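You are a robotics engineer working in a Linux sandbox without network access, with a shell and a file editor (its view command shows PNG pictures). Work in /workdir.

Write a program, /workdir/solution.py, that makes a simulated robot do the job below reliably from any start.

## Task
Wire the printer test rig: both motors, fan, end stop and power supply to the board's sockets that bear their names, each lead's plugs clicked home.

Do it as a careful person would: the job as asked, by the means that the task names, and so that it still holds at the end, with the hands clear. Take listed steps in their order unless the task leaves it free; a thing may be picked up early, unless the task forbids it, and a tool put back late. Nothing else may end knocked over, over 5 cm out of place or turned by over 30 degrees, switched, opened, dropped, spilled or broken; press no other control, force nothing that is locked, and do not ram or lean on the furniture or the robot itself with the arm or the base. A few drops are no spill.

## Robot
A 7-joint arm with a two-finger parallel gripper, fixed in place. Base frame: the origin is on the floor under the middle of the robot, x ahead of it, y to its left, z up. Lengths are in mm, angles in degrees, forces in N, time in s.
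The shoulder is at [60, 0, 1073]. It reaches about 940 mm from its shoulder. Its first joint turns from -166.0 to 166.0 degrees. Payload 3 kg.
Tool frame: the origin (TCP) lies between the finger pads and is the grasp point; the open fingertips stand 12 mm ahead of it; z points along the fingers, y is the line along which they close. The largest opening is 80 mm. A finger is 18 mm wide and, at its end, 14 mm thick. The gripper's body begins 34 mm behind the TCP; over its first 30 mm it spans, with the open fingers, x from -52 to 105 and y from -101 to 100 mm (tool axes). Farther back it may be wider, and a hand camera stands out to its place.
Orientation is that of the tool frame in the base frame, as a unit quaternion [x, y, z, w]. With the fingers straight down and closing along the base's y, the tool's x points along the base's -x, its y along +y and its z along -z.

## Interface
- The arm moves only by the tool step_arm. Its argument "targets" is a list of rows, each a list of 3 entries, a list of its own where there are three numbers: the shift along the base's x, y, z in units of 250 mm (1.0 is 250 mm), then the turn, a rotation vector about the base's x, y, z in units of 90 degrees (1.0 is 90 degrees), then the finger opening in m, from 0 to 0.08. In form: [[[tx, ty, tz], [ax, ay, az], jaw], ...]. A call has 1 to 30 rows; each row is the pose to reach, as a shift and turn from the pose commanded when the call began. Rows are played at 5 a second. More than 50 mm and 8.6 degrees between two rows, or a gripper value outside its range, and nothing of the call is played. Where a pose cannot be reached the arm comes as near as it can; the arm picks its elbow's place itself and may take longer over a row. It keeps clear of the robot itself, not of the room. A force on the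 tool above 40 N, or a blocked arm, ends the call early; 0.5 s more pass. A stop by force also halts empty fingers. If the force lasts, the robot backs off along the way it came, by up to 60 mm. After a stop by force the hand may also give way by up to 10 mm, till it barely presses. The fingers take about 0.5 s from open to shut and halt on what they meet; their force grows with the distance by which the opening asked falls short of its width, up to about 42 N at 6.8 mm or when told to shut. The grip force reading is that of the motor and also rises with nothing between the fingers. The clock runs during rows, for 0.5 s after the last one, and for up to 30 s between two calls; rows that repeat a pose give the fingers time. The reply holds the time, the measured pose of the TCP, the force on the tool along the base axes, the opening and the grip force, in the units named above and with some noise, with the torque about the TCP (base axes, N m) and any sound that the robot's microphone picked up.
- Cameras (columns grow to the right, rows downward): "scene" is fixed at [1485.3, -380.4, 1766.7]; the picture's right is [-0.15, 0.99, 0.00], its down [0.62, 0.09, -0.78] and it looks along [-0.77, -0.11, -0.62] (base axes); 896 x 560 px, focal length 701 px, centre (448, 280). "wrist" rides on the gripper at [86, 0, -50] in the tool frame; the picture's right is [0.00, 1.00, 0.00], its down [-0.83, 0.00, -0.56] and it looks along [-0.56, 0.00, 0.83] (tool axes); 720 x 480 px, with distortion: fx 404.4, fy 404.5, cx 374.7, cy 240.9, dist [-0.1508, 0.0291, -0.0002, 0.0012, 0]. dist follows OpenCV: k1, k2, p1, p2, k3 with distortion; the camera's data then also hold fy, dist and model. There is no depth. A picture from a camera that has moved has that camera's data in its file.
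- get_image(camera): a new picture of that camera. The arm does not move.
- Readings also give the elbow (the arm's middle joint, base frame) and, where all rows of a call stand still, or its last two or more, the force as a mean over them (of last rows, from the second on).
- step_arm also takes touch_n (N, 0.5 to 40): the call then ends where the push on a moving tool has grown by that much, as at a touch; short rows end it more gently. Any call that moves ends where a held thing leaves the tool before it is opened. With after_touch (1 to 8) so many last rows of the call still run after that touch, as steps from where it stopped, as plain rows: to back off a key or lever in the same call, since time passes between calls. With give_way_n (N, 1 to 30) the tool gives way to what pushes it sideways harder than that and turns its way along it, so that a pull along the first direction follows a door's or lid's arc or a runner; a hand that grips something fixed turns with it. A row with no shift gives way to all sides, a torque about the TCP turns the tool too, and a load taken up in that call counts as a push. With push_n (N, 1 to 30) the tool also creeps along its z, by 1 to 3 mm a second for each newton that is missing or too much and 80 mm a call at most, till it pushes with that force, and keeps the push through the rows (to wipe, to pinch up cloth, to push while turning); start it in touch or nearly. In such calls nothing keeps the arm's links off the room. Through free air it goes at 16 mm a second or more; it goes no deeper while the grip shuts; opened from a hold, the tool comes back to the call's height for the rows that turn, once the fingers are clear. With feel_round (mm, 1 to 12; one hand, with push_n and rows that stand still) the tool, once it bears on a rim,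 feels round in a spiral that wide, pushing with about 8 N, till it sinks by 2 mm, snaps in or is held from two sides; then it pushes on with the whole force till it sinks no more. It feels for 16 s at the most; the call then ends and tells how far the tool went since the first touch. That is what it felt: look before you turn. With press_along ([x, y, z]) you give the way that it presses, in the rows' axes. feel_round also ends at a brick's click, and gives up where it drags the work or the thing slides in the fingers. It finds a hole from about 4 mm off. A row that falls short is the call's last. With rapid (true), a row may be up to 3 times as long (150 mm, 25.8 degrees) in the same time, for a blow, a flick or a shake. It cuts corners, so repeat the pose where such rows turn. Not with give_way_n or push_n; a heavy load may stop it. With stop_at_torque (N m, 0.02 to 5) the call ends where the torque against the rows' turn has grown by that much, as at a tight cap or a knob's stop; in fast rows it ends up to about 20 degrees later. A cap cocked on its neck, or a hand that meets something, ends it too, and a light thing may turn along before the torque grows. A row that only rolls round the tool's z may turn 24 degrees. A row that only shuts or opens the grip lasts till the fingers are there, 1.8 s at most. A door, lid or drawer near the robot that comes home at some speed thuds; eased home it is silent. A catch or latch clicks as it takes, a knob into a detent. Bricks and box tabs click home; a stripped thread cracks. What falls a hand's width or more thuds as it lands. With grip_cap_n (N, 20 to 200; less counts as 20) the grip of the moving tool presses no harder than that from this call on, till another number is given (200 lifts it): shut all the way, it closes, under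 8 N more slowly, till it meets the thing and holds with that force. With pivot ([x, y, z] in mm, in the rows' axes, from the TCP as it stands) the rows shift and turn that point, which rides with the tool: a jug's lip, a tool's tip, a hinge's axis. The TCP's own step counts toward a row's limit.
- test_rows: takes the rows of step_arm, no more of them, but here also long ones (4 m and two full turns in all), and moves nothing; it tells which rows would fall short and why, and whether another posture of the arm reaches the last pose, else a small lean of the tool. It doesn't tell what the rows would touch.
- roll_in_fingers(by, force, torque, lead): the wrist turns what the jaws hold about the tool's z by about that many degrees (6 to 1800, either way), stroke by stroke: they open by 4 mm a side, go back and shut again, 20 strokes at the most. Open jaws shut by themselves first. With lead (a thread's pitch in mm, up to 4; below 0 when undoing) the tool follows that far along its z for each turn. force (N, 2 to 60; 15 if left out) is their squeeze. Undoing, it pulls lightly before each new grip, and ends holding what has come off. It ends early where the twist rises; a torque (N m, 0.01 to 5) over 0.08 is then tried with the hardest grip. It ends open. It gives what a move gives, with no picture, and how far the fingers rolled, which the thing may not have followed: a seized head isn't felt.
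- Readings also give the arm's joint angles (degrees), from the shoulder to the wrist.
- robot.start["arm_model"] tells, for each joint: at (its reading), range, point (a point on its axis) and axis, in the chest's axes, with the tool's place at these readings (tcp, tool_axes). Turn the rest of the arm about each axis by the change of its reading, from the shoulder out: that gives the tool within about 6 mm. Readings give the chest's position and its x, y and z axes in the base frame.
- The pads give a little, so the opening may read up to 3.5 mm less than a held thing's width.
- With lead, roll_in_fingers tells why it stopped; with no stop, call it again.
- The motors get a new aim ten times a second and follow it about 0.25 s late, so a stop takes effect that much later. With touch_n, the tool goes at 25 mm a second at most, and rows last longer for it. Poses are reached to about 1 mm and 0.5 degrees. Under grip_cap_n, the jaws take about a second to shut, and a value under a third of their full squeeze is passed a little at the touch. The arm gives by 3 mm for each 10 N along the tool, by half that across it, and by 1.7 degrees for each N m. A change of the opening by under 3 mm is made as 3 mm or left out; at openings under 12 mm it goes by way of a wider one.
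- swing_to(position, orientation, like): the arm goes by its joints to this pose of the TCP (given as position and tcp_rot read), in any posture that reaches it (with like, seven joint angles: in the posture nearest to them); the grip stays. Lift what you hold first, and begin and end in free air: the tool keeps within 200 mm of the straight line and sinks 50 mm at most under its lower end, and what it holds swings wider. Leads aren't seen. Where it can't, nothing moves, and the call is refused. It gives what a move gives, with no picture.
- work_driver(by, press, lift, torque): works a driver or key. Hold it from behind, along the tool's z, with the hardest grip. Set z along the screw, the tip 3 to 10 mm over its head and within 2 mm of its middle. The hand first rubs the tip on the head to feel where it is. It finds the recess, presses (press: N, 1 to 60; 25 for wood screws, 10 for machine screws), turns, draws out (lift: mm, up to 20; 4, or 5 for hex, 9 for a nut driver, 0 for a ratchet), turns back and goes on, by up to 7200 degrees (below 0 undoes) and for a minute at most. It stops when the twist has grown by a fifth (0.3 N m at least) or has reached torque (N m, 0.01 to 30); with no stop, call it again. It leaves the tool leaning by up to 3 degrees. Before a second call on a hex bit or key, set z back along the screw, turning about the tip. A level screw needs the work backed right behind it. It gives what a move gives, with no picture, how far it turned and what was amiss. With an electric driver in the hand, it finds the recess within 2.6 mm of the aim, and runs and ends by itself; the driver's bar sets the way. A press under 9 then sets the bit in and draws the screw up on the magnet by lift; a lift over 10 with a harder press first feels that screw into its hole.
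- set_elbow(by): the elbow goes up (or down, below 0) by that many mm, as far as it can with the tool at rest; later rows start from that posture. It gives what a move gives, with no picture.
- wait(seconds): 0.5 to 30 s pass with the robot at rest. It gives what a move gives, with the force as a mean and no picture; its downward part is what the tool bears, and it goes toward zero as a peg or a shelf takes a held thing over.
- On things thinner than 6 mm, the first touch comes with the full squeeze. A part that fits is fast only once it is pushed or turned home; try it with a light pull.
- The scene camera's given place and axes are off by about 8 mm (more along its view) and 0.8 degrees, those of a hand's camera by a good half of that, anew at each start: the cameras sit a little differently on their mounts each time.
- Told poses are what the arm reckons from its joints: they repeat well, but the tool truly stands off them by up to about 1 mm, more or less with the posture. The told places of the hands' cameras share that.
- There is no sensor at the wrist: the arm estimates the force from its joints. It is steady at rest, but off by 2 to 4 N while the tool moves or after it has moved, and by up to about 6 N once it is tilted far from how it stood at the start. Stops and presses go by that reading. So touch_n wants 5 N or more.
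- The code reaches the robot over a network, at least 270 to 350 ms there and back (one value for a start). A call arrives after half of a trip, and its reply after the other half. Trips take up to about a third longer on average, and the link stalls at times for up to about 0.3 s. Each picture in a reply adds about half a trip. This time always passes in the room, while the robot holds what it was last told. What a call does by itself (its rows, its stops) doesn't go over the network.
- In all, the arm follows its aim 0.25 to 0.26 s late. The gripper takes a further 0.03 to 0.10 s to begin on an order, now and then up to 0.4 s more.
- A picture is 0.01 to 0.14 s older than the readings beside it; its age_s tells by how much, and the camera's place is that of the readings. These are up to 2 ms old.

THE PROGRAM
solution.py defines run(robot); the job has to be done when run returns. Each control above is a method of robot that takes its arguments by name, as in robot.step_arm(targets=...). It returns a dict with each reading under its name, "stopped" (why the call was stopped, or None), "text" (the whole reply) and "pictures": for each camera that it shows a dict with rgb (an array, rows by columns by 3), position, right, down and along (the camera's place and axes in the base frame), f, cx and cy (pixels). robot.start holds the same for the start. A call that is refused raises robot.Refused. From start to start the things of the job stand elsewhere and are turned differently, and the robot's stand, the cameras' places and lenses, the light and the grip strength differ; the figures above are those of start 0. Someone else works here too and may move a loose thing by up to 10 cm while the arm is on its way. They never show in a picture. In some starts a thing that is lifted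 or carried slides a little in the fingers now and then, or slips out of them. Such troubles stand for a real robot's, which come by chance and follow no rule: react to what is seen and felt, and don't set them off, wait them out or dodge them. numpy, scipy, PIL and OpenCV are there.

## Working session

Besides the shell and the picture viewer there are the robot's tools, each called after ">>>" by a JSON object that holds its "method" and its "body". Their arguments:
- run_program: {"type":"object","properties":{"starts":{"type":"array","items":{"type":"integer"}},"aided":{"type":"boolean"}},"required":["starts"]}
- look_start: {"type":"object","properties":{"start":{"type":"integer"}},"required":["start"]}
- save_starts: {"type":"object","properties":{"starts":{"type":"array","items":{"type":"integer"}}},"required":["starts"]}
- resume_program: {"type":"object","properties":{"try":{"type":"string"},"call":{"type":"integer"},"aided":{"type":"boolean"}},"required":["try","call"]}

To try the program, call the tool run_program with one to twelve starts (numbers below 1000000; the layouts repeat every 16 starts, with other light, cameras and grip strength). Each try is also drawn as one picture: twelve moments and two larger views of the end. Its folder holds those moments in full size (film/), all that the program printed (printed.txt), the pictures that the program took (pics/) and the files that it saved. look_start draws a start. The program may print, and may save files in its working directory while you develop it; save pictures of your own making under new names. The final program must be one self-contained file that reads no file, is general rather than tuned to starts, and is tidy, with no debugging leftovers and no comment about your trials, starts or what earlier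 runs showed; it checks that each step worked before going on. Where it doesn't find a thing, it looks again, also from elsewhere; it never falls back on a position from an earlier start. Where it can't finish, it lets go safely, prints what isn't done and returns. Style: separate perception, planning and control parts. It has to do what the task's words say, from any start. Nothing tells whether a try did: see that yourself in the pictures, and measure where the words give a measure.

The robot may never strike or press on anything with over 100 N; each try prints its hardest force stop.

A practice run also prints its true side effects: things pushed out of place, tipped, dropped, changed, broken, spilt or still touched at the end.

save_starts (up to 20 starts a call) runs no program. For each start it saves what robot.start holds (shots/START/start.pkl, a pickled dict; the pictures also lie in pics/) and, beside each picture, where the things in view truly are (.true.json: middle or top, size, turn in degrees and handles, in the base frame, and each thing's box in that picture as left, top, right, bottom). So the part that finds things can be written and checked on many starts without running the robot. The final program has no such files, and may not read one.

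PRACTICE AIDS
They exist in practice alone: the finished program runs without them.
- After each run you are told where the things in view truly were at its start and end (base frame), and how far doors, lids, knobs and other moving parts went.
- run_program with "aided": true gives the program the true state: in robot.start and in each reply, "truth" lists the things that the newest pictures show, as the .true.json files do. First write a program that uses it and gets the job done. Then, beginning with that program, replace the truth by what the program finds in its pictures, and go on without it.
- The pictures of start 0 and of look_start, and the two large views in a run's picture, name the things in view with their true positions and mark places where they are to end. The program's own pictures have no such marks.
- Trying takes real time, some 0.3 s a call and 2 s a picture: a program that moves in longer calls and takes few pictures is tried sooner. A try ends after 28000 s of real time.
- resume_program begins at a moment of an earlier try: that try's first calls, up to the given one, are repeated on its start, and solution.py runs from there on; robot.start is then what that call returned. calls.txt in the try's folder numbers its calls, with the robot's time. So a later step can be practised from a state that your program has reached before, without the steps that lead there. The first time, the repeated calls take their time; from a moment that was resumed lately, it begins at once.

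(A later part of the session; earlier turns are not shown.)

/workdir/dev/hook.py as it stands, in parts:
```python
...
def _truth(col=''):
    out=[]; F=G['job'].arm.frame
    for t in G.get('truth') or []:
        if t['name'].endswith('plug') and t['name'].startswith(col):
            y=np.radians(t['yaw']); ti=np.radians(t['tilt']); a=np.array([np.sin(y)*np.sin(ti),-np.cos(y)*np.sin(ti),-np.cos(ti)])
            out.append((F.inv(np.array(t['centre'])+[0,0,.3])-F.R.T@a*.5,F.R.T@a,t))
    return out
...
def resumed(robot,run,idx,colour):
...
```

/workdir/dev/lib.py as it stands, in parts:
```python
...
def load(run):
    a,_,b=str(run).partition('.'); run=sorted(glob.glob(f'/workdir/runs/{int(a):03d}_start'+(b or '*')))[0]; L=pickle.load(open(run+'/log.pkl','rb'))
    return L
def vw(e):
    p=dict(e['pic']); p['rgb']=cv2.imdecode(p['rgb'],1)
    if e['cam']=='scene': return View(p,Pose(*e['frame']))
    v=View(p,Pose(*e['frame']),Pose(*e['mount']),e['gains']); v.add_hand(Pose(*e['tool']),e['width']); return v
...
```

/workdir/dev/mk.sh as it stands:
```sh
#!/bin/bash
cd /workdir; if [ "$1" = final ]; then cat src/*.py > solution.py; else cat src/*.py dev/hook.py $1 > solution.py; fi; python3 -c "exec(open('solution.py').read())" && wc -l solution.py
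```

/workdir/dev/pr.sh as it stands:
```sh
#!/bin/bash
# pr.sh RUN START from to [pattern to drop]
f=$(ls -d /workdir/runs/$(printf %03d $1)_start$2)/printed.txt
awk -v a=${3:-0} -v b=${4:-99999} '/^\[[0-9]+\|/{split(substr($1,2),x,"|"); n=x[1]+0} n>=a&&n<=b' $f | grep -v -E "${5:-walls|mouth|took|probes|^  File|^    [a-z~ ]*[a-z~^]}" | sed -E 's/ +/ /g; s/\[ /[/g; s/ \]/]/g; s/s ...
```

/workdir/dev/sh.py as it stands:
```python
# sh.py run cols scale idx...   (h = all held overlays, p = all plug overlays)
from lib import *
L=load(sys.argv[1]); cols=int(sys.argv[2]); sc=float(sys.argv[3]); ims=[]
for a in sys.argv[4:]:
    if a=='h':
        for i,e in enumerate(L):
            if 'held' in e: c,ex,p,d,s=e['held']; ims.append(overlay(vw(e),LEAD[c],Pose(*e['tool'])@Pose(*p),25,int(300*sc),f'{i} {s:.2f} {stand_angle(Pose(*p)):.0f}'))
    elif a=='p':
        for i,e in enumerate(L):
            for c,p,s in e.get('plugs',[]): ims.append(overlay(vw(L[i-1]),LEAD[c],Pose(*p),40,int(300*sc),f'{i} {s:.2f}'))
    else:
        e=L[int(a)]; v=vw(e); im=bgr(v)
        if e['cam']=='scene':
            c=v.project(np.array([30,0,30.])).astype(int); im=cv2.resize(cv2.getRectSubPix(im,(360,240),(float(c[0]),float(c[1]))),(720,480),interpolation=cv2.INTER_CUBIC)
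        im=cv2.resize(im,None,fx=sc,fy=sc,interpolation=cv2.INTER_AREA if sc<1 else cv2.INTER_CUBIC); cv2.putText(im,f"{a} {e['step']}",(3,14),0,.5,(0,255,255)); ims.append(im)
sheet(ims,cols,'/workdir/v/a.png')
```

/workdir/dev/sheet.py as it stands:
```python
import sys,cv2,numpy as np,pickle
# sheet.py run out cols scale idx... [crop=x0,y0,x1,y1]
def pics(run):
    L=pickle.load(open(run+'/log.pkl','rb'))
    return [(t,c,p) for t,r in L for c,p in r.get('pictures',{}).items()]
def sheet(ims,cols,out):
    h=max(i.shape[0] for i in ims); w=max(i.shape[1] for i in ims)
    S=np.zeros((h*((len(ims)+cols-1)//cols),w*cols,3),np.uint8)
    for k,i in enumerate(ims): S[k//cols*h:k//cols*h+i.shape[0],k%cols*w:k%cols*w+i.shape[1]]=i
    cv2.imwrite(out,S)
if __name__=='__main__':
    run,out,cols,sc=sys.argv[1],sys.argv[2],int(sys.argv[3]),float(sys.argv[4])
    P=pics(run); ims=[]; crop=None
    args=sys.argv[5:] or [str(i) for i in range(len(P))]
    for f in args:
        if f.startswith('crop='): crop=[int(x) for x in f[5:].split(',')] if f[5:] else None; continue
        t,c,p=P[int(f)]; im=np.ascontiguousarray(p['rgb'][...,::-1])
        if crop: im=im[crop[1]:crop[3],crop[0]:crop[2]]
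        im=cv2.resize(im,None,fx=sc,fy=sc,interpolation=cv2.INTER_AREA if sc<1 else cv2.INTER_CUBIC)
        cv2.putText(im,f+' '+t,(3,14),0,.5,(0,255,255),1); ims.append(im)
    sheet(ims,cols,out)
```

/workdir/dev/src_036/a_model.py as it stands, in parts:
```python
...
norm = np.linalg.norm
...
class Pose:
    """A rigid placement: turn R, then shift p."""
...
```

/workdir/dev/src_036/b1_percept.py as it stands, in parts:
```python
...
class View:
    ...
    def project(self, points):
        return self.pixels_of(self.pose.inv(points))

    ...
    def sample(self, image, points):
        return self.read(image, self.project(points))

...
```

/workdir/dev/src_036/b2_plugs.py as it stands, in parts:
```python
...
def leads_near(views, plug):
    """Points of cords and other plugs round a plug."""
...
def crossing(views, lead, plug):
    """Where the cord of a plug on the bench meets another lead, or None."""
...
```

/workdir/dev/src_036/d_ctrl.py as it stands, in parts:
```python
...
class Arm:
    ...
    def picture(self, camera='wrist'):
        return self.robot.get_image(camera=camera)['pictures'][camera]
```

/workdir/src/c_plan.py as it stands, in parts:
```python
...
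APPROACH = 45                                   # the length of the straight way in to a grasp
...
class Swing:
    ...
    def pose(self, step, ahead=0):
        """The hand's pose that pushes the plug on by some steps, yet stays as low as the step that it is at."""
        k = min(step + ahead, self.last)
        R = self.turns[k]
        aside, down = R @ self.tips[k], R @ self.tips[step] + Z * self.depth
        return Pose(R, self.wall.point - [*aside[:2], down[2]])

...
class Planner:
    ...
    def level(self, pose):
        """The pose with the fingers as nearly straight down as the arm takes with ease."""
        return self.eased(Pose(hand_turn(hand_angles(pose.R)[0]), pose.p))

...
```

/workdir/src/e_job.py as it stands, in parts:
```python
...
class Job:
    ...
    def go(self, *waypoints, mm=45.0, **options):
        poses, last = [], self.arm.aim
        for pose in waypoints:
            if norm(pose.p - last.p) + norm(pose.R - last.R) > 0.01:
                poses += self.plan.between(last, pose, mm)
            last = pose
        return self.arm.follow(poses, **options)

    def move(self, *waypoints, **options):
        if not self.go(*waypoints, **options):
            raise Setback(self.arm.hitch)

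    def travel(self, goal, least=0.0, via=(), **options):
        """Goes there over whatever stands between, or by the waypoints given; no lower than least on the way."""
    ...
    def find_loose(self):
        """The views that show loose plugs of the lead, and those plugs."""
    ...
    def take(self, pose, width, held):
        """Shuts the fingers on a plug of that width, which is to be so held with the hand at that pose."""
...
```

>>> {"method": "run_program", "body": {"starts": [15,3,16,21,22,23,24,26], "aided": true}}

```text
start 15: the program ran to its end; ended at 1079 s after 565 calls; force stops 0; side effects: none; picture: runs/040_start15/film.png
truly, at the start (base frame, mm): green motor lead middle [731.0, 334.0, 883.0]; green plug middle [654.0, 337.0, 885.0], turned -75.0 degrees; green plug middle [667.0, 291.0, 885.0], turned -75.0 degrees; red fan lead middle [649.0, 212.0, 883.0]; red plug middle [600.0, 271.0, 885.0], turned -122.0 degrees; red plug middle [575.0, 231.0, 885.0], turned -122.0 degrees; yellow power lead middle [677.0, -259.0, 883.0]; yellow plug middle [601.0, -246.0, 885.0], turned -82.0 degrees; yellow plug middle [608.0, -293.0, 885.0], turned -82.0 degrees; white switch lead middle [752.0, -376.0, 883.0]; white plug middle [689.0, -333.0, 885.0], turned -106.0 degrees; white plug middle [675.0, -379.0, 885.0], turned -106.0 degrees; blue motor lead middle [686.0, -502.0, 883.0]; blue plug middle [626.0, -455.0, 885.0], turned -110.0 degrees; blue plug middle [609.0, -500.0, 885.0], turned -110.0 degrees; frame corner screw middle [820.0, -128.0, 902.0], turned to 0.0 degrees (shut 0.0, open 1440.0)
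truly, at the end (base frame, mm): green motor lead middle [685.0, -22.0, 955.0]; green plug middle [696.0, -43.0, 950.0], turned -90.0 degrees; green plug middle [614.0, 27.0, 915.0], turned -90.0 degrees; red fan lead middle [666.0, -43.0, 948.0]; red plug middle [675.0, -109.0, 914.0], turned -90.0 degrees; red plug middle [613.0, -5.0, 915.0], turned -91.0 degrees; yellow power lead middle [659.0, 80.0, 948.0]; yellow plug middle [613.0, 61.0, 915.0], turned -90.0 degrees; yellow plug middle [633.0, 128.0, 940.0], turned 90.0 degrees; white switch lead middle [633.0, -67.0, 943.0]; white plug middle [612.0, -38.0, 915.0], turned -90.0 degrees; white plug middle [612.0, -132.0, 914.0], turned 90.0 degrees; blue motor lead middle [653.0, -25.0, 963.0]; blue plug middle [613.0, -71.0, 915.0], turned -90.0 degrees; blue plug middle [696.0, 36.0, 950.0], turned -91.0 degrees; glass wash jar middle [840.0, 20.0, 925.0], turned -90.0 degrees
truly, parts that move: frame corner screw turns from 0 (shut) to 1440 (open) degrees: 0 at the start, 0 to 0 on the way, 0 at the end
...............................................................................................................................................................................................................................................................................................................................................................................................................................................................................................................................................................................................................................................................................................................................................................................................................................................................................................................................................................................................................................................................................................................................................................................................................................................................................................................................................................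....................................................................................................................................................................................................................................................................................................................................................................................................................................................................................................................................................................................................................................................................................................................................................................................................................................................................................................................................................................................................................................................................................................................................................................................................................................

start 3: the program ran to its end; ended at 877 s after 473 calls; force stops 0; side effects: none; picture: runs/040_start3/film.png
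truly, at the start (base frame, mm): green motor lead middle [831.0, 220.0, 883.0]; green plug middle [758.0, 245.0, 885.0], turned -91.0 degrees; green plug middle [757.0, 197.0, 885.0], turned -91.0 degrees; red fan lead middle [721.0, 156.0, 883.0]; red plug middle [646.0, 174.0, 885.0], turned -85.0 degrees; red plug middle [650.0, 126.0, 885.0], turned -85.0 degrees; yellow power lead middle [747.0, -349.0, 883.0]; yellow plug middle [675.0, -318.0, 885.0], turned -97.0 degrees; yellow plug middle [673.0, -366.0, 885.0], turned -96.0 degrees; white switch lead middle [805.0, -394.0, 884.0]; white plug middle [728.0, -386.0, 886.0], turned -78.0 degrees; white plug middle [738.0, -434.0, 885.0], turned -76.0 degrees; blue motor lead middle [689.0, -555.0, 883.0]; blue plug middle [616.0, -533.0, 885.0], turned -89.0 degrees; blue plug middle [617.0, -581.0, 885.0], turned -89.0 degrees
truly, at the end (base frame, mm): green motor lead middle [728.0, -104.0, 957.0]; green plug middle [664.0, -73.0, 915.0], turned -90.0 degrees; green plug middle [747.0, -143.0, 950.0], turned 91.0 degrees; red fan lead middle [718.0, -143.0, 945.0]; red plug middle [727.0, -209.0, 914.0], turned -89.0 degrees; red plug middle [663.0, -104.0, 915.0], turned -92.0 degrees; yellow power lead middle [706.0, -17.0, 956.0]; yellow plug middle [662.0, -39.0, 915.0], turned -90.0 degrees; yellow plug middle [681.0, 28.0, 940.0], turned 90.0 degrees; white switch lead middle [676.0, -194.0, 979.0]; white plug middle [664.0, -138.0, 915.0], turned -90.0 degrees; white plug middle [661.0, -233.0, 914.0], turned 90.0 degrees; blue motor lead middle [721.0, -129.0, 968.0]; blue plug middle [663.0, -171.0, 915.0], turned -88.0 degrees; blue plug middle [747.0, -63.0, 950.0], turned -90.0 degrees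; glass wash jar middle [890.0, -80.0, 925.0], turned -90.0 degrees
truly, parts that move: frame corner screw turns from 0 (shut) to 1440 (open) degrees: 0 at the start, 0 to 0 on the way, 0 at the end
.....................................................................................................................................................................................................................................................................................................................................................................................................................................................................................................................................................................................................................................................................................................................................................................................................................................................................................................................................................................................................................................................................................................................................................................................................................................................................................................................................................................................................................................................................................................................................................................................................................................................................................................................................................................................................................................................................................................................................................................................................................................................................................................................................................................................................................................................................................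..............................................................................................................................................................................................................................................................................................................

start 16: the program ran to its end; ended at 1062 s after 558 calls; force stops 0; side effects: none; picture: runs/040_start16/film.png
truly, at the start (base frame, mm): green motor lead middle [735.0, -179.0, 884.0]; green plug middle [744.0, -102.0, 885.0], turned -169.0 degrees; green plug middle [697.0, -113.0, 885.0], turned -169.0 degrees; red fan lead middle [728.0, -249.0, 883.0]; red plug middle [679.0, -190.0, 886.0], turned -121.0 degrees; red plug middle [655.0, -231.0, 885.0], turned -124.0 degrees; yellow power lead middle [422.0, -678.0, 883.0]; yellow plug middle [401.0, -604.0, 885.0], turned -146.0 degrees; yellow plug middle [361.0, -631.0, 885.0], turned -146.0 degrees; white switch lead middle [317.0, -638.0, 883.0]; white plug middle [259.0, -582.0, 885.0], turned -106.0 degrees; white plug middle [246.0, -628.0, 885.0], turned -106.0 degrees; blue motor lead middle [208.0, -751.0, 883.0]; blue plug middle [192.0, -676.0, 885.0], turned -150.0 degrees; blue plug middle [151.0, -700.0, 885.0], turned -150.0 degrees
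truly, at the end (base frame, mm): green motor lead middle [545.0, -423.0, 944.0]; green plug middle [533.0, -453.0, 950.0], turned -135.0 degrees; green plug middle [524.0, -344.0, 915.0], turned -135.0 degrees; red fan lead middle [512.0, -429.0, 948.0]; red plug middle [472.0, -484.0, 914.0], turned -134.0 degrees; red plug middle [501.0, -366.0, 916.0], turned -136.0 degrees; yellow power lead middle [596.0, -334.0, 944.0]; yellow plug middle [547.0, -319.0, 915.0], turned -135.0 degrees; yellow plug middle [608.0, -285.0, 941.0], turned 45.0 degrees; white switch lead middle [461.0, -454.0, 950.0]; white plug middle [477.0, -390.0, 915.0], turned -135.0 degrees; white plug middle [409.0, -455.0, 915.0], turned -135.0 degrees; blue motor lead middle [522.0, -422.0, 968.0]; blue plug middle [455.0, -413.0, 915.0], turned -134.0 degrees; blue plug middle [589.0, -396.0, 950.0], turned -136.0 degrees; glass wash jar middle [679.0, -509.0, 925.0], turned -135.0 degrees
truly, parts that move: frame corner screw turns from 0 (shut) to 1440 (open) degrees: 0 at the start, 0 to 0 on the way, 0 at the end
................................................................................................................................................................................................................................................................................................................................................................................................................................................................................................................................................................................................................................................................................................................................................................................................................................................................................................................................................................................................................................................................................................................................................................................................................................................................................................................................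...................................................................................................................................................................................................................................................................................................................................................................................................................................................................................................................................................................................................................................................................................................................................................................................................................................................................................................................................................................................................................................................................................................................................................................................................................................................................

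start 21: the program ran to its end; ended at 935 s after 493 calls; force stops 0; side effects: none; picture: runs/040_start21/film.png
truly, at the start (base frame, mm): green motor lead middle [585.0, 229.0, 883.0]; green plug middle [513.0, 255.0, 885.0], turned -92.0 degrees; green plug middle [511.0, 208.0, 885.0], turned -92.0 degrees; red fan lead middle [559.0, 139.0, 883.0]; red plug middle [489.0, 170.0, 885.0], turned -95.0 degrees; red plug middle [484.0, 122.0, 885.0], turned -95.0 degrees; yellow power lead middle [543.0, -319.0, 883.0]; yellow plug middle [468.0, -337.0, 885.0], turned -58.0 degrees; yellow plug middle [494.0, -378.0, 885.0], turned -58.0 degrees; white switch lead middle [655.0, -448.0, 883.0]; white plug middle [604.0, -391.0, 885.0], turned -120.0 degrees; white plug middle [580.0, -432.0, 885.0], turned -120.0 degrees; blue motor lead middle [698.0, -512.0, 883.0]; blue plug middle [621.0, -525.0, 885.0], turned -64.0 degrees; blue plug middle [642.0, -560.0, 885.0], turned -68.0 degrees
truly, at the end (base frame, mm): green motor lead middle [583.0, -113.0, 944.0]; green plug middle [597.0, -143.0, 950.0], turned -90.0 degrees; green plug middle [513.0, -73.0, 915.0], turned -90.0 degrees; red fan lead middle [568.0, -144.0, 947.0]; red plug middle [575.0, -209.0, 914.0], turned -90.0 degrees; red plug middle [514.0, -105.0, 915.0], turned -91.0 degrees; yellow power lead middle [558.0, -19.0, 951.0]; yellow plug middle [514.0, -39.0, 915.0], turned -90.0 degrees; yellow plug middle [531.0, 28.0, 940.0], turned 90.0 degrees; white switch lead middle [524.0, -186.0, 984.0]; white plug middle [513.0, -137.0, 915.0], turned -90.0 degrees; white plug middle [512.0, -232.0, 914.0], turned -90.0 degrees; blue motor lead middle [566.0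, -129.0, 968.0]; blue plug middle [513.0, -171.0, 915.0], turned -90.0 degrees; blue plug middle [596.0, -63.0, 949.0], turned -90.0 degrees; glass wash jar middle [740.0, -80.0, 925.0], turned -90.0 degrees
truly, parts that move: frame corner screw turns from 0 (shut) to 1440 (open) degrees: 0 at the start, 0 to 0 on the way, 0 at the end
........................................................................................................................................................................................................................................................................................................................................................................................................................................................................................................................................................................................................................................................................................................................................................................................................................................................................................................................................................................................................................................................................................................................................................................................................................................................................................................................................................................................................................................................................................................................................................................................................................................................................................................................................................................................................................................................................................................................................................................................................................................................................................................................................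...........................................................................................................................................................................................................................................................................................................................................................................................................................................................

start 22: the program ran to its end; ended at 861 s after 456 calls; force stops 0; side effects: none; picture: runs/040_start22/film.png
truly, at the start (base frame, mm): green motor lead middle [641.0, 248.0, 883.0]; green plug middle [568.0, 272.0, 885.0], turned -90.0 degrees; green plug middle [568.0, 224.0, 885.0], turned -90.0 degrees; red fan lead middle [795.0, 140.0, 882.0]; red plug middle [727.0, 163.0, 885.0], turned -86.0 degrees; red plug middle [731.0, 115.0, 885.0], turned -86.0 degrees; yellow power lead middle [789.0, -379.0, 883.0]; yellow plug middle [733.0, -326.0, 885.0], turned -115.0 degrees; yellow plug middle [712.0, -370.0, 885.0], turned -115.0 degrees; white switch lead middle [679.0, -442.0, 883.0]; white plug middle [604.0, -427.0, 885.0], turned -83.0 degrees; white plug middle [609.0, -475.0, 885.0], turned -83.0 degrees; blue motor lead middle [753.0, -484.0, 883.0]; blue plug middle [676.0, -488.0, 885.0], turned -68.0 degrees; blue plug middle [694.0, -533.0, 885.0], turned -69.0 degrees; wire brush middle [840.0, 140.0, 900.0], turned -87.0 degrees
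truly, at the end (base frame, mm): green motor lead middle [681.0, -114.0, 945.0]; green plug middle [696.0, -143.0, 950.0], turned -90.0 degrees; green plug middle [613.0, -73.0, 915.0], turned -90.0 degrees; red fan lead middle [668.0, -161.0, 932.0]; red plug middle [675.0, -209.0, 914.0], turned -90.0 degrees; red plug middle [613.0, -105.0, 915.0], turned -91.0 degrees; yellow power lead middle [658.0, -15.0, 946.0]; yellow plug middle [612.0, -39.0, 915.0], turned -90.0 degrees; yellow plug middle [632.0, 28.0, 940.0], turned 90.0 degrees; white switch lead middle [655.0, -199.0, 951.0]; white plug middle [614.0, -138.0, 915.0], turned -90.0 degrees; white plug middle [613.0, -233.0, 914.0], turned -90.0 degrees; blue motor lead middle [668.0, -129.0, 961.0]; blue plug middle [613.0, -171.0, 915.0], turned -90.0 degrees; blue plug middle [697.0, -63.0, 950.0], turned -90.0 degrees; glass wash jar middle [840.0, -80.0, 925.0], turned -90.0 degrees
truly, parts that move: frame corner screw turns from 0 (shut) to 1440 (open) degrees: 0 at the start, 0 to 0 on the way, 0 at the end
.................................................................................................................................................................................................................................................................................................................................................................................................................................................................................................................................................................................................................................................................................................................................................................................................................................................................................................................................................................................................................................................................................................................................................................................................................................................................................................................................................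..................................................................................................................................................................................................................................................................................................................................................................................................................................................................................................................................................................................................................................................................................................................................................................................................................................................................................................................................................................................................................................................................................................................................................................................................................................................

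start 23: the program ran to its end; ended at 863 s after 480 calls; force stops 0; side effects: none; picture: runs/040_start23/film.png
truly, at the start (base frame, mm): green motor lead middle [779.0, 258.0, 883.0]; green plug middle [723.0, 311.0, 885.0], turned -116.0 degrees; green plug middle [702.0, 268.0, 885.0], turned -116.0 degrees; red fan lead middle [654.0, 221.0, 883.0]; red plug middle [583.0, 251.0, 885.0], turned -95.0 degrees; red plug middle [580.0, 203.0, 885.0], turned -95.0 degrees; yellow power lead middle [749.0, -300.0, 883.0]; yellow plug middle [673.0, -292.0, 885.0], turned -78.0 degrees; yellow plug middle [683.0, -339.0, 885.0], turned -78.0 degrees; white switch lead middle [660.0, -448.0, 883.0]; white plug middle [597.0, -405.0, 885.0], turned -108.0 degrees; white plug middle [584.0, -450.0, 885.0], turned -105.0 degrees; blue motor lead middle [686.0, -512.0, 883.0]; blue plug middle [612.0, -509.0, 885.0], turned -74.0 degrees; blue plug middle [619.0, -548.0, 885.0], turned -78.0 degrees; frame corner screw middle [820.0, -178.0, 902.0], turned to 0.0 degrees (shut 0.0, open 1440.0)
truly, at the end (base frame, mm): green motor lead middle [688.0, -67.0, 952.0]; green plug middle [697.0, -93.0, 950.0], turned -90.0 degrees; green plug middle [614.0, -23.0, 915.0], turned -90.0 degrees; red fan lead middle [671.0, -93.0, 947.0]; red plug middle [677.0, -159.0, 914.0], turned -89.0 degrees; red plug middle [614.0, -55.0, 915.0], turned -91.0 degrees; yellow power lead middle [656.0, 35.0, 940.0]; yellow plug middle [614.0, 11.0, 915.0], turned -90.0 degrees; yellow plug middle [631.0, 78.0, 940.0], turned 90.0 degrees; white switch lead middle [638.0, -116.0, 941.0]; white plug middle [615.0, -88.0, 916.0], turned -90.0 degrees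; white plug middle [612.0, -182.0, 915.0], turned 90.0 degrees; blue motor lead middle [655.0, -75.0, 964.0]; blue plug middle [614.0, -120.0, 915.0], turned -90.0 degrees; blue plug middle [696.0, -15.0, 950.0], turned -89.0 degrees; glass wash jar middle [840.0, -30.0, 925.0], turned -90.0 degrees
truly, parts that move: frame corner screw turns from 0 (shut) to 1440 (open) degrees: 0 at the start, 0 to 0 on the way, 0 at the end
...........................................................................................................................................................................................................................................................................................................................................................................................................................................................................................................................................................................................................................................................................................................................................................................................................................................................................................................................................................................................................................................................................................................................................................................................................................................................................................................................................................................................................................................................................................................................................................................................................................................................................................................................................................................................................................................................................................................................................................................................................................................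........................................................................................................................................................................................................................................................................................................................................................................................................................................................................................................................................................

start 24: the program ran to its end; ended at 1037 s after 552 calls; force stops 0; side effects: none; picture: runs/040_start24/film.png
truly, at the start (base frame, mm): green motor lead middle [737.0, 262.0, 883.0]; green plug middle [664.0, 238.0, 885.0], turned -54.0 degrees; green plug middle [692.0, 199.0, 885.0], turned -54.0 degrees; red fan lead middle [653.0, 131.0, 883.0]; red plug middle [587.0, 169.0, 885.0], turned -102.0 degrees; red plug middle [577.0, 123.0, 885.0], turned -102.0 degrees; yellow power lead middle [637.0, -337.0, 883.0]; yellow plug middle [562.0, -318.0, 885.0], turned -87.0 degrees; yellow plug middle [565.0, -366.0, 885.0], turned -87.0 degrees; white switch lead middle [591.0, -422.0, 883.0]; white plug middle [515.0, -415.0, 885.0], turned -77.0 degrees; white plug middle [526.0, -462.0, 885.0], turned -77.0 degrees; blue motor lead middle [639.0, -550.0, 883.0]; blue plug middle [571.0, -515.0, 885.0], turned -99.0 degrees; blue plug middle [563.0, -563.0, 885.0], turned -99.0 degrees
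truly, at the end (base frame, mm): green motor lead middle [635.0, -113.0, 942.0]; green plug middle [647.0, -143.0, 950.0], turned -90.0 degrees; green plug middle [564.0, -72.0, 915.0], turned -90.0 degrees; red fan lead middle [608.0, -141.0, 927.0]; red plug middle [563.0, -104.0, 915.0], turned 89.0 degrees; red plug middle [626.0, -209.0, 914.0], turned 90.0 degrees; yellow power lead middle [587.0, 6.0, 940.0]; yellow plug middle [563.0, -39.0, 915.0], turned -90.0 degrees; yellow plug middle [582.0, 29.0, 940.0], turned 91.0 degrees; white switch lead middle [590.0, -192.0, 974.0]; white plug middle [562.0, -138.0, 915.0], turned -90.0 degrees; white plug middle [562.0, -233.0, 914.0], turned -90.0 degrees; blue motor lead middle [615.0, -125.0, 965.0]; blue plug middle [564.0, -171.0, 915.0], turned -89.0 degrees; blue plug middle [647.0, -63.0, 950.0], turned -90.0 degrees; glass wash jar middle [790.0, -80.0, 925.0], turned -90.0 degrees
truly, parts that move: frame corner screw turns from 0 (shut) to 1440 (open) degrees: 0 at the start, 0 to 0 on the way, 0 at the end
.....................................................................................................................................................................................................................................................................................................................................................................................................................................................................................................................................................................................................................................................................................................................................................................................................................................................................................................................................................................................................................................................................................................................................................................................................................................................................................................................................................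..............................................................................................................................................................................................................................................................................................................................................................................................................................................................................................................................................................................................................................................................................................................................................................................................................................................................................................................................................................................................................................................................................................................................................................................................................................................

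start 26: the program ran to its end; ended at 907 s after 496 calls; force stops 1, the hardest at 40 N; side effects: none; picture: runs/040_start26/film.png
truly, at the start (base frame, mm): green motor lead middle [788.0, 383.0, 883.0]; green plug middle [728.0, 431.0, 885.0], turned -111.0 degrees; green plug middle [711.0, 386.0, 885.0], turned -111.0 degrees; red fan lead middle [684.0, 356.0, 883.0]; red plug middle [613.0, 390.0, 885.0], turned -91.0 degrees; red plug middle [612.0, 342.0, 885.0], turned -91.0 degrees; yellow power lead middle [838.0, -139.0, 883.0]; yellow plug middle [763.0, -118.0, 885.0], turned -86.0 degrees; yellow plug middle [767.0, -166.0, 885.0], turned -86.0 degrees; white switch lead middle [734.0, -274.0, 883.0]; white plug middle [683.0, -212.0, 885.0], turned -125.0 degrees; white plug middle [662.0, -255.0, 885.0], turned -124.0 degrees; blue motor lead middle [801.0, -321.0, 883.0]; blue plug middle [726.0, -330.0, 886.0], turned -65.0 degrees; blue plug middle [744.0, -375.0, 885.0], turned -62.0 degrees
truly, at the end (base frame, mm): green motor lead middle [726.0, 71.0, 951.0]; green plug middle [747.0, 57.0, 950.0], turned -90.0 degrees; green plug middle [663.0, 128.0, 915.0], turned -91.0 degrees; red fan lead middle [720.0, 54.0, 950.0]; red plug middle [726.0, -9.0, 914.0], turned -89.0 degrees; red plug middle [663.0, 95.0, 915.0], turned -91.0 degrees; yellow power lead middle [706.0, 185.0, 947.0]; yellow plug middle [662.0, 161.0, 915.0], turned -90.0 degrees; yellow plug middle [681.0, 228.0, 940.0], turned 90.0 degrees; white switch lead middle [690.0, 7.0, 973.0]; white plug middle [663.0, 62.0, 915.0], turned -90.0 degrees; white plug middle [661.0, -33.0, 914.0], turned -90.0 degrees; blue motor lead middle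 [718.0, 69.0, 966.0]; blue plug middle [664.0, 29.0, 915.0], turned -89.0 degrees; blue plug middle [747.0, 136.0, 950.0], turned -90.0 degrees; glass wash jar middle [890.0, 120.0, 925.0], turned -90.0 degrees
truly, parts that move: frame corner screw turns from 0 (shut) to 1440 (open) degrees: 0 at the start, 0 to 0 on the way, 0 at the end
.....................................................................................................................................................................................................................................................................................................................................................................................................................................................................................................................................................................................................................................................................................................................................................................................................................................................................................................................................................................................................................................................................................................................................................................................................................................................................................................................................................................................................................................................................................................................................................................................................................................................................................................................................................................................................................................................................................................................................................................................................................................................................................................................................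..............................................................................................................................................................................................................................................................................................................................................................................................................................................................
```

```bash
cd /workdir; cat dev/sb.sh; dev/sb.sh 40 14 | cut -c1-190
```

```text
#!/bin/bash
# sb.sh RUN : setbacks and stops of all starts
for d in /workdir/runs/$(printf %03d $1)_start*; do echo "== $(basename $d) stand_ups $(grep -c stand_up $d/printed.txt) inserts $(grep -c '] insert' $d/printed.txt) t $(tail -1 $d/calls.log | awk '{for(i=1;i<=NF;i++) if($i ~ /^[0-9]+\.[0-9]$/){print $i; exit}}')"
awk '/^\[[0-9]+\|/{step=$0} /lead:|^Not|^All|^Stop|^The|Error|Enough$|stopped|SHORT|pop|thud|state|REFUSED|crossing/{if(step!=last){print step; last=step} print "    " $0}' $d/printed.txt | sed -E 's/ +/ /g; s/\[ /[/g; s/ \]/]/g; s/stopped in row ([0-9]+): (.{25}).*/STOP\1 \2/' | cut -c1-120 | head -${2:-30}; done
== 040_start15 stand_ups 18 inserts 12 t 1078.5
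[513|983] insert white END STOP
 end stop lead: the plug can not go in as it is held
[557|1069] check white 
 All ten plugs have clicked home.
== 040_start16 stand_ups 11 inserts 10 t 1061.6
[10|16] pick green board Y MOTOR
 crossing [63. 264.5 2.5]
[111|204] pick red board FAN
 [121] [-33.6 254.4 28.2] F [-1.2 -0.5 1.5] w 23.4 0.0 STOP4 the force on the tool cha
 fan lead: something is in the way of the fingers
[125|232] pick red board FAN
 [135] [-33.9 255.8 30.6] F [-0.6 -2.7 0.5] w 23.4 0.2 STOP4 the force on the tool cha
 fan lead: something is in the way of the fingers
[139|257] pick red board FAN
 [149] [-9. 268.7 27.] F [-2.8 -2.1 1.3] w 23.6 0.2 STOP4 the force on the tool cha
 fan lead: something is in the way of the fingers
[268|512] pick yellow board POWER
 crossing [87.2 -291.3 2.5]
[548|1047] check white 
== 040_start21 stand_ups 12 inserts 11 t 934.2
[274|519] pick blue board X MOTOR
 crossing [179.3 -378.4 2.5]
[485|925] check white 
 All ten plugs have clicked home.
== 040_start22 stand_ups 11 inserts 10 t 860.3
[448|853] check white 
 All ten plugs have clicked home.
== 040_start23 stand_ups 12 inserts 10 t 862.4
[279|506] pick blue board X MOTOR
 crossing [79.2 -426.9 2.5]
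[472|854] check white 
 All ten plugs have clicked home.
== 040_start24 stand_ups 14 inserts 13 t 1036.5
[128|232] insert red board FAN
 [134] [-11.1 -0.6 44.7] F [-0.7 -0.6 0.1] w 0.0 23.8 STOP6 the held thing left the t
 fan lead: STOP6 the held thing left the t
[408|772] insert blue X MOTOR
 X motor lead: the plug can not go in as it is held
[542|1024] check white 
 All ten plugs have clicked home.
== 040_start26 stand_ups 12 inserts 11 t 906.3
[224|412] pick yellow board POWER
 [240] [103.3 -212. 13.5] F [0.6 -1. 1.] w 28.6 0.2 STOP4 the force on the tool pas
[314|576] pick blue board X MOTOR
 crossing [107.2 -403.2 2.5]
[488|899] check white 
 state Y MOTOR hidden
 All ten plugs have clicked home.
== 040_start3 stand_ups 12 inserts 10 t 876.6
[10|15] pick green board Y MOTOR
 crossing [85. 295.2 2.5]
[186|350] pick yellow board POWER
 crossing [128.2 -260.5 2.5]
[465|869] check white 
 All ten plugs have clicked home.
```

```bash
cd /workdir; dev/pr.sh 40 16 105 200 'probes|push|mouth' | cut -c1-170; echo; dev/pr.sh 40 26 224 245 | cut -c1-170; awk '$1>=237 && $1<=243' runs/040_start26/calls.log | cut -c1-250
```

```text
[111|204] pick red board FAN
 #24 plug [-9.5 262.6 7.7] dir -74 dip -3 roll 90 sc 0.96 err [-1.7 -0.5 -1.2] 25
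 #24 plug [-33.9 254.5 10.3] dir -92 dip 16 roll 89 sc 0.95 err [-0.2 0.5 -0.8] 86
 grasp [105.8 -10. 0.] [-10.6 266.6 14.4] open 23 w 11.0 cost 29.8 others 1140
 grasp [87.5 -0. 0.] [-33.8 257.4 17.4] open 23 w 11.0 cost 29.5 others 1168
 [121] [-33.6 254.4 28.2] F [-1.2 -0.5 1.5] w 23.4 0.0 STOP4 the force on the tool cha
 took w 23.4 f 0.0 off [0.4 -3.1 10.3]
fan lead: something is in the way of the fingers
[125|232] pick red board FAN
 #28 plug [-33.9 254.6 10.2] dir -94 dip 14 roll 88 sc 0.94 err [-0.8 -0.1 -0.9] 88
 #28 plug [-8.2 263. 7.9] dir -74 dip -3 roll 89 sc 0.90 err [-1.9 -0. -1.] 25
 grasp [86.1 -20. -0.] [-33.5 259.7 16.8] open 24 w 11.0 cost 30.2 others 1376
 grasp [105.7 -10. 0.] [-9.4 267. 14.4] open 23 w 11.0 cost 29.8 others 1288
 [135] [-33.9 255.8 30.6] F [-0.6 -2.7 0.5] w 23.4 0.2 STOP4 the force on the tool cha
 took w 23.4 f 0.2 off [-0.2 -3.8 13.6]
fan lead: something is in the way of the fingers
[139|257] pick red board FAN
 #32 plug [-33.8 254.6 10.2] dir -94 dip 14 roll 88 sc 0.93 err [-0.8 -0.2 -0.8] 88
 #32 plug [-6.6 264. 7.8] dir -74 dip -3 roll 88 sc 0.89 err [-1.7 -0.5 -1.1] 24
 grasp [95.9 16. 0.] [-33.4 255.8 17.] open 26 w 11.0 cost 31.1 others 1429
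 grasp [106.2 -10. 0.] [-7.8 268. 14.4] open 24 w 11.0 cost 29.9 others 1359
 [149] [-9. 268.7 27.] F [-2.8 -2.1 1.3] w 23.6 0.2 STOP4 the force on the tool cha
 took w 23.6 f 0.2 off [-0.9 0.8 12.3]
fan lead: something is in the way of the fingers
[153|285] pinch_cord red 
 #39 plug [-40.2 243.7 5.6] dir -65 dip -4 roll 3 sc 0.92 err [-1.1 -0.9 -0.3] 4
 #39 plug [-13.3 260.7 5.8] dir -80 dip -8 roll 1 sc 0.92 err [-1.1 -0.9 -0.1] 10
 pinch 21 75742 (array([-84.8, 345.5, 12.]), array([68.8, -0. , 0.]))
[168|314] lay_out red 
[176|337] pick red board FAN
 #42 plug [-42.8 265.6 5.9] dir -168 dip -3 roll 3 sc 0.97 err [-0.9 -0.5 -0.1] 3
 #42 plug [-19. 248.3 6.1] dir 175 dip -2 roll 4 sc 0.92 err [-1.1 -0.7 0.1] 2
 grasp [12.4 -0. 0.] [-39.9 266.3 13.] open 29 w 16.0 cost 10.1 others 831
 grasp [-5.3 -0. 0.] [-16. 248.1 13.] open 23 w 16.0 cost 9.9 others 950
 took w 15.1 f 30.9 off [1. 0.1 2.7]
 #44 held [5.1 9.7] 91 sc 0.77 w 15 exp [4. 10.] 91 true [3.3 9.4] [90, 90]
[189|357] stand_up red board FAN
 wall ([56.0, 164.0, 41.0], 42, 6.0, 19)
 swing 1/5/12 1/8/16 3/9/18 6/8/16 11/4/11 16/1/7 18/3/8 19/3/8
 #45 held [-3.3 12.9] 16 sc 0.78@16 0.30@91 w 15 exp [-3.3 12.5] 15 true [-4.3 12.2] [25, 17]
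 #46 hanging [1.6 31.5 -0.]

[224|412] pick yellow board POWER
 #42 none; truth [array([101.3, -212.2, 5.9]), array([105.4, -260.2, 5.9])]
 #45 plug [104.1 -260.1 5.6] dir -175 dip -1 roll 0 sc 0.91 err [-1.3 0.1 -0.3] 1
 #45 plug [100.6 -212.3 5.3] dir -176 dip 0 roll 0 sc 0.90 err [-0.7 -0. -0.6] 0
 grasp [4.9 -0. 0.] [107.1 -259.9 13.] open 28 w 16.0 cost 1.6 others 46
 grasp [4.4 -0. 0.] [103.6 -212. 13.] open 28 w 16.0 cost 1.5 others 86
 [240] [103.3 -212. 13.5] F [0.6 -1. 1.] w 28.6 0.2 STOP4 the force on the tool pas
 #47 held [3.2 7.1] 90 sc 0.77 w 15 exp [2.1 8.5] 88 true [2.2 6.7] [90, 90]
[243|442] stand_up yellow board POWER
 wall ([-1.0, -118.0, 24.0], 42, 6.0, 18)
 swing 1/5/13 1/8/18 1/11/22 2/13/25 4/13/26 8/10/21 12/9/18 18/3/9
 #48 held [-5.2 10.5] 25 sc 0.69@25 0.68@26 w 15 exp [-2.5 8.6] 19 true [-5.8 8.7] [34, 24]
 #49 hanging [-9.2 -34.5 0.]
237 pick yellow board POWER 435.0 9  [ 103.7 -211.5   58.7] [ 4.5 -0.2  0. ] F [ 0.9 -1.3  2.2] 50.4 0.0 [-39.  45.  40.  83. -31.  64.   2.] | 
239 pick yellow board POWER 436.9 2  [ 103.6 -211.5   32.8] [ 4.5 -0.2  0.1] F [-0.7  0.1  1.4] 28.6 0.2 [-39.  47.  39.  84. -32.  61.   2.] | 
240 pick yellow board POWER 438.8 4 8 [ 103.3 -212.    13.5] [ 4.5 -0.1  0. ] F [ 0.6 -1.   1. ] 28.6 0.2 [-39.  49.  40.  84. -34.  60.   4.] | stops so far: 1, the hardest at 40 N stopped in row 4: the force on the tool passed its limit at 40 N (th
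241 pick yellow board POWER 440.4 2  [ 103.3 -212.3   13.6] [ 4.5 -0.1  0. ] F [ 0.6 -1.1  0.8] 14.9 33.5 [-39.  49.  40.  84. -34.  60.   4.] | stops so far: 1, the hardest at 40 N
242 pick yellow board POWER 441.7 2  [ 103.4 -212.3   43.9] [ 4.5 -0.1  0. ] F [-1.1 -0.2 -0.4] 14.9 34.2 [-40.  46.  40.  83. -32.  62.   3.] | stops so far: 1, the hardest at 40 N
```

```bash
cd /workdir; dev/pr.sh 40 16 1 60 'probes|push|mouth' | cut -c1-170; cd dev; python3 sh.py 40.16 3 0.6 6 9 10 11 23 37
```

```text
[10|16] pick green board Y MOTOR
 #7 plug [-40.1 317.7 5.2] dir 146 dip -2 roll 5 sc 0.95 err [-0.7 -0.4 -0.7] 2
 #7 plug [-14.1 358.3 4.9] dir 146 dip -2 roll 2 sc 0.94 err [-0.1 -0.9 -1.] 2
 grasp [-33.6 -0. 0.] [-37.6 316. 13.] open 30 w 16.0 cost 2.0 others 350
 grasp [-33.8 -0. 0.] [-11.6 356.6 13.] open 29 w 16.0 cost 1.9 others 553
 took w 15.1 f 30.4 off [0. 0.3 -0.5]
 #9 held [4.7 6.9] 91 sc 0.65 w 15 exp [2.9 7.3] 91 true [3.2 6.5] [90, 90]
 crossing [63. 264.5 2.5]
[24|40] stand_up green board Y MOTOR
 wall ([63.0, -94.0, 24.0], 42, 6.0, 19)
 #10 hanging [-14.1 20.4 0.]
 swing 1/5/8 1/8/13 1/11/17 1/14/22 2/15/23
 #11 held [5. 6.5] 87 sc 0.65@87 0.66@87 w 15 exp [4.2 7.3] 83 true [3.1 7.] [86, -2]
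[36|64] stand_up green board Y MOTOR
 wall ([83.0, -28.0, 60.0], 42, 5.4, 19)
 swing 2/4/8 2/7/12 2/10/19 3/13/22 4/14/23 8/12/19 13/9/11 18/5/9 19/5/7
 #12 held [-3.8 10.4] 24 sc 0.67@24 0.30@87 w 15 exp [-1.1 8.7] 15 true [-4.6 8.9] [23, 19]
 #13 hanging [12.9 -3.3 0.]
[52|98] insert green board Y MOTOR
 #14 held [-3.9 10.7] 24 sc 0.69 w 15 exp [-3.8 10.4] 24 true [-5.2 10.1] [25, 23]
```

View /workdir/v/a.png

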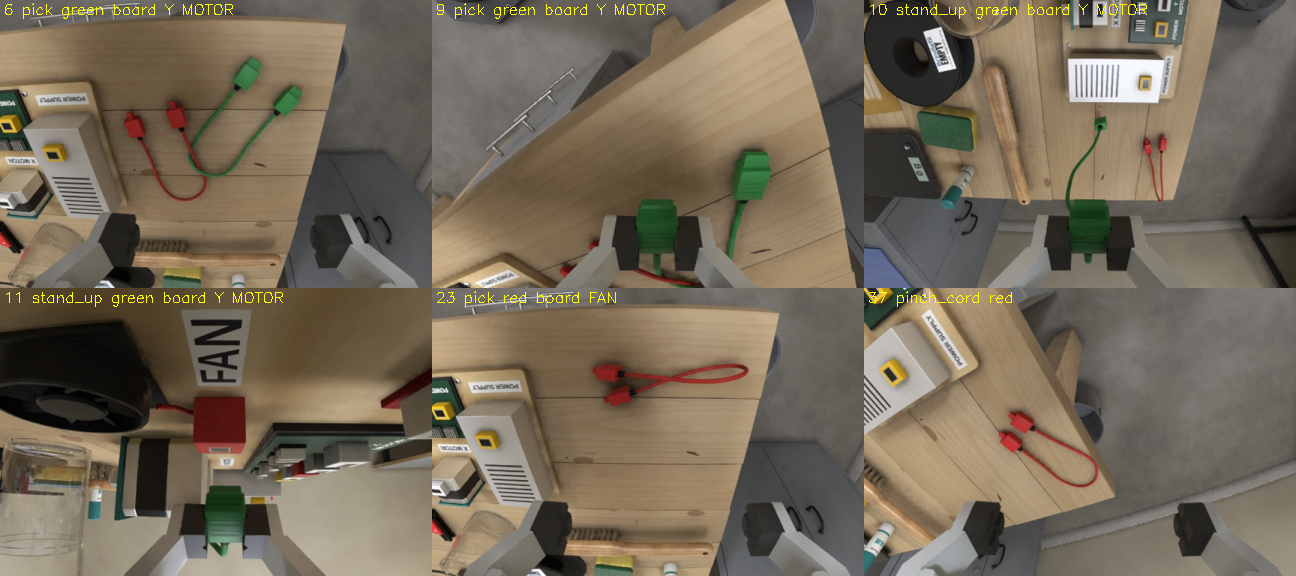

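```bash
cd /workdir/dev; cat > t36.py <<'EOF'
from lib import *
import re
ims=[]
for d in sorted(glob.glob('/workdir/runs/0[34][0-9]_start*')):
    if int(os.path.basename(d)[:3])<36 or not os.path.exists(d+'/log.pkl'): continue
    L=pickle.load(open(d+'/log.pkl','rb')); last=None; step=''
    for line in open(d+'/printed.txt'):
        m=re.match(r'\s+#(\d+) plug',line)
        if m: last=int(m[1])
        if '] pick' in line: step=line.split()[2]
        m=re.match(r'\s+crossing \[(.*)\]',line)
        if m:
            p=np.array(m[1].split(),float); v=min((vw(L[k]) for k in (last-2,last-1,last)),key=lambda v:norm(v.project(p)-v.centre))
            x,y=np.meshgrid(np.arange(110,-110,-.6),np.arange(-110,110,.6),indexing='ij'); P=np.stack([p[0]-x[::-1]*1,p[1]-y,np.full_like(x,3.)],-1)
            P[...,0]=p[0]+x
            im=np.ascontiguousarray(np.clip(v.sample(v.rgb,P),0,255).astype(np.uint8)[...,::-1]); cv2.putText(im,f"{os.path.basename(d)} {step}",(2,12),0,.45,(0,255,255)); ims.append(im)
sheet(ims,4,'/workdir/v/a.png'); print(len(ims))
EOF
python3 t36.py
```

```text
10
```

View /workdir/v/a.png

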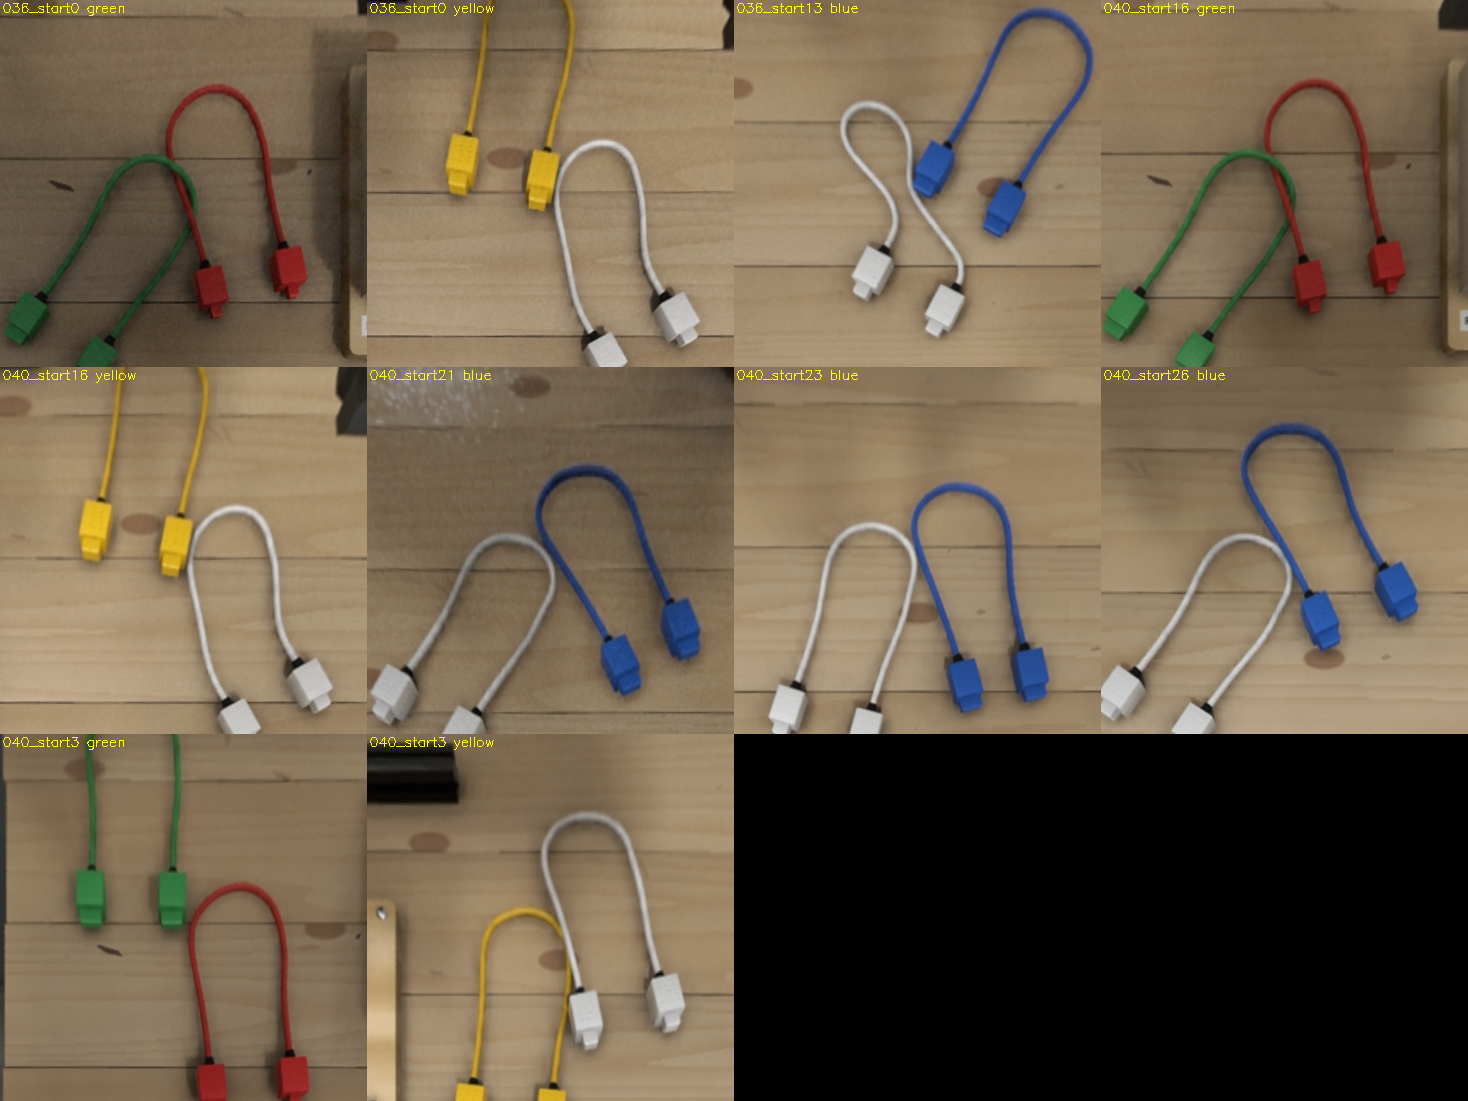

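```bash
cd /workdir; cat > dev/x12.py <<'EOF'
def _run(robot):
    job=resumed(robot,'040_start16',7,'green'); a=job.arm; plan=job.plan
    views,plugs=job.find_loose()
    plug=max(plugs,key=lambda p:p.p[1]) if WHICH=='A' else min(plugs,key=lambda p:p.p[1])
    grasp=plan.grasp(plug,leads_near(views,plug),'board Y MOTOR',[])
    job.travel(grasp.pose + grasp.approach * -APPROACH, a.aim.p[2], jaw=grasp.opening)
    job.take(grasp.pose, grasp.width, grasp.held); job.move(a.aim+Z*30,mm=15)
    met=crossing(views,job.lead,plug)
    def snap(t): a.picture('scene'); print(t,len(LOG)-1,a.pose.p,'red',[t[0] for t in _truth('red')],'green',[t[0] for t in _truth('green')])
    for z in (100,160,220,300):
        job.go(plan.level(Pose(a.aim.R,[*met[:2],z])),mm=15); snap(z)
DOTS=0; WHICH='A'
EOF
dev/mk.sh dev/x12.py; sed -n 9,12p runs/040_start16/calls.txt
```

```text
1975 solution.py
9 15.5 s step_arm
10 15.8 s get_image
11 21.2 s step_arm
12 21.5 s get_image
```

>>> {"method": "resume_program", "body": {"try": "040_start16", "call": 10, "aided": true}}

```text
start 16: the program ran to its end; ended at 46 s after 20 calls; force stops 0; side effects: rig green lead a is still touched; picture: runs/041_start16/film.png
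truly, at the start (base frame, mm): green motor lead middle [735.0, -179.0, 884.0]; green plug middle [744.0, -102.0, 885.0], turned -169.0 degrees; green plug middle [697.0, -113.0, 885.0], turned -169.0 degrees; red fan lead middle [728.0, -249.0, 883.0]; red plug middle [679.0, -190.0, 886.0], turned -121.0 degrees; red plug middle [655.0, -231.0, 885.0], turned -124.0 degrees; yellow power lead middle [422.0, -678.0, 883.0]; yellow plug middle [401.0, -604.0, 885.0], turned -146.0 degrees; yellow plug middle [361.0, -631.0, 885.0], turned -146.0 degrees; white switch lead middle [317.0, -638.0, 883.0]; white plug middle [259.0, -582.0, 885.0], turned -106.0 degrees; white plug middle [246.0, -628.0, 885.0], turned -106.0 degrees; blue motor lead middle [208.0, -751.0, 883.0]; blue plug middle [192.0, -676.0, 885.0], turned -150.0 degrees; blue plug middle [151.0, -700.0, 885.0], turned -150.0 degrees
truly, at the end (base frame, mm): green motor lead middle [748.0, -271.0, 1072.0]; green plug middle [734.0, -222.0, 1172.0], turned -168.0 degrees; green plug middle [732.0, -265.0, 941.0], turned -28.0 degrees; red fan lead middle [722.0, -277.0, 883.0]; red plug middle [699.0, -206.0, 885.0], turned -141.0 degrees; red plug middle [656.0, -233.0, 885.0], turned -139.0 degrees; yellow power lead middle [422.0, -678.0, 883.0]; yellow plug middle [401.0, -604.0, 885.0], turned -146.0 degrees; yellow plug middle [361.0, -631.0, 885.0], turned -146.0 degrees; white switch lead middle [317.0, -638.0, 883.0]; blue motor lead middle [208.0, -751.0, 883.0]; blue plug middle [151.0, -700.0, 885.0], turned -150.0 degrees; wire brush middle [834.0, -353.0, 900.0], turned -132.0 degrees; glue stick middle [969.0, -375.0, 928.0], turned -135.0 degrees; glass wash jar middle [679.0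, -509.0, 925.0], turned -135.0 degrees; sponge middle [895.0, -449.0, 896.0]
truly, parts that move: frame corner screw turns from 0 (shut) to 1440 (open) degrees: 0 at the start, 0 to 0 on the way, 0 at the end; kitchen scale tare button slides from 0 (shut) to 2 (open) mm: -0 at the start, -0 to -0 on the way, -0 at the end
   #2 plug [-40.2 317.7   5.4] dir 146 dip -2 roll 5 sc 0.95 err [-0.8 -0.3 -0.5] 2
   #2 plug [-14.3 358.2   5.4] dir 146 dip -2 roll 2 sc 0.94 err [-0.3 -1.  -0.6] 2
   grasp [-33.9  -0.    0. ] [-11.8 356.5  13. ] open 29 w 16.0 cost 1.9 others 566
   took w 15.1 f 32.4 off [ 0.4 -0.8  0.7]
   crossing [ 66.4 266.    2.5]
100 3 [ 66.8 265.4 100.5] red [array([  2.6, 251.4,   7. ]), array([ 14.7, 205.4,   5.9])] green [array([ 64. , 267.4,  92.9]), array([-43.7, 308.9,   8.9])]
160 4 [ 66.6 265.8 161. ] red [array([ 25.2, 250. ,  12.1]), array([ 15.4, 204.6,   6.9])] green [array([ 63.3, 268.1, 152.9]), array([-18.2, 289.1,   8.9])]
220 5 [ 66.9 265.3 220.6] red [array([ 29.4, 250.1,  13.2]), array([ 16.1, 202.5,   8.9])] green [array([ 64. , 267.4, 212.9]), array([ 58.1, 256.7,  16.3])]
300 6 [ 66.8 265.5 300. ] red [array([ 28.1, 254.1,   5.9]), array([ 16.8, 204.6,   5.9])] green [array([ 64. , 267.4, 292.9]), array([ 84.1, 243. ,  62.4])]
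cpu 2
```

```bash
cd /workdir; sed -i "s/WHICH='A'$/WHICH='B'/" dev/x12.py; dev/mk.sh dev/x12.py
```

```text
1975 solution.py
```

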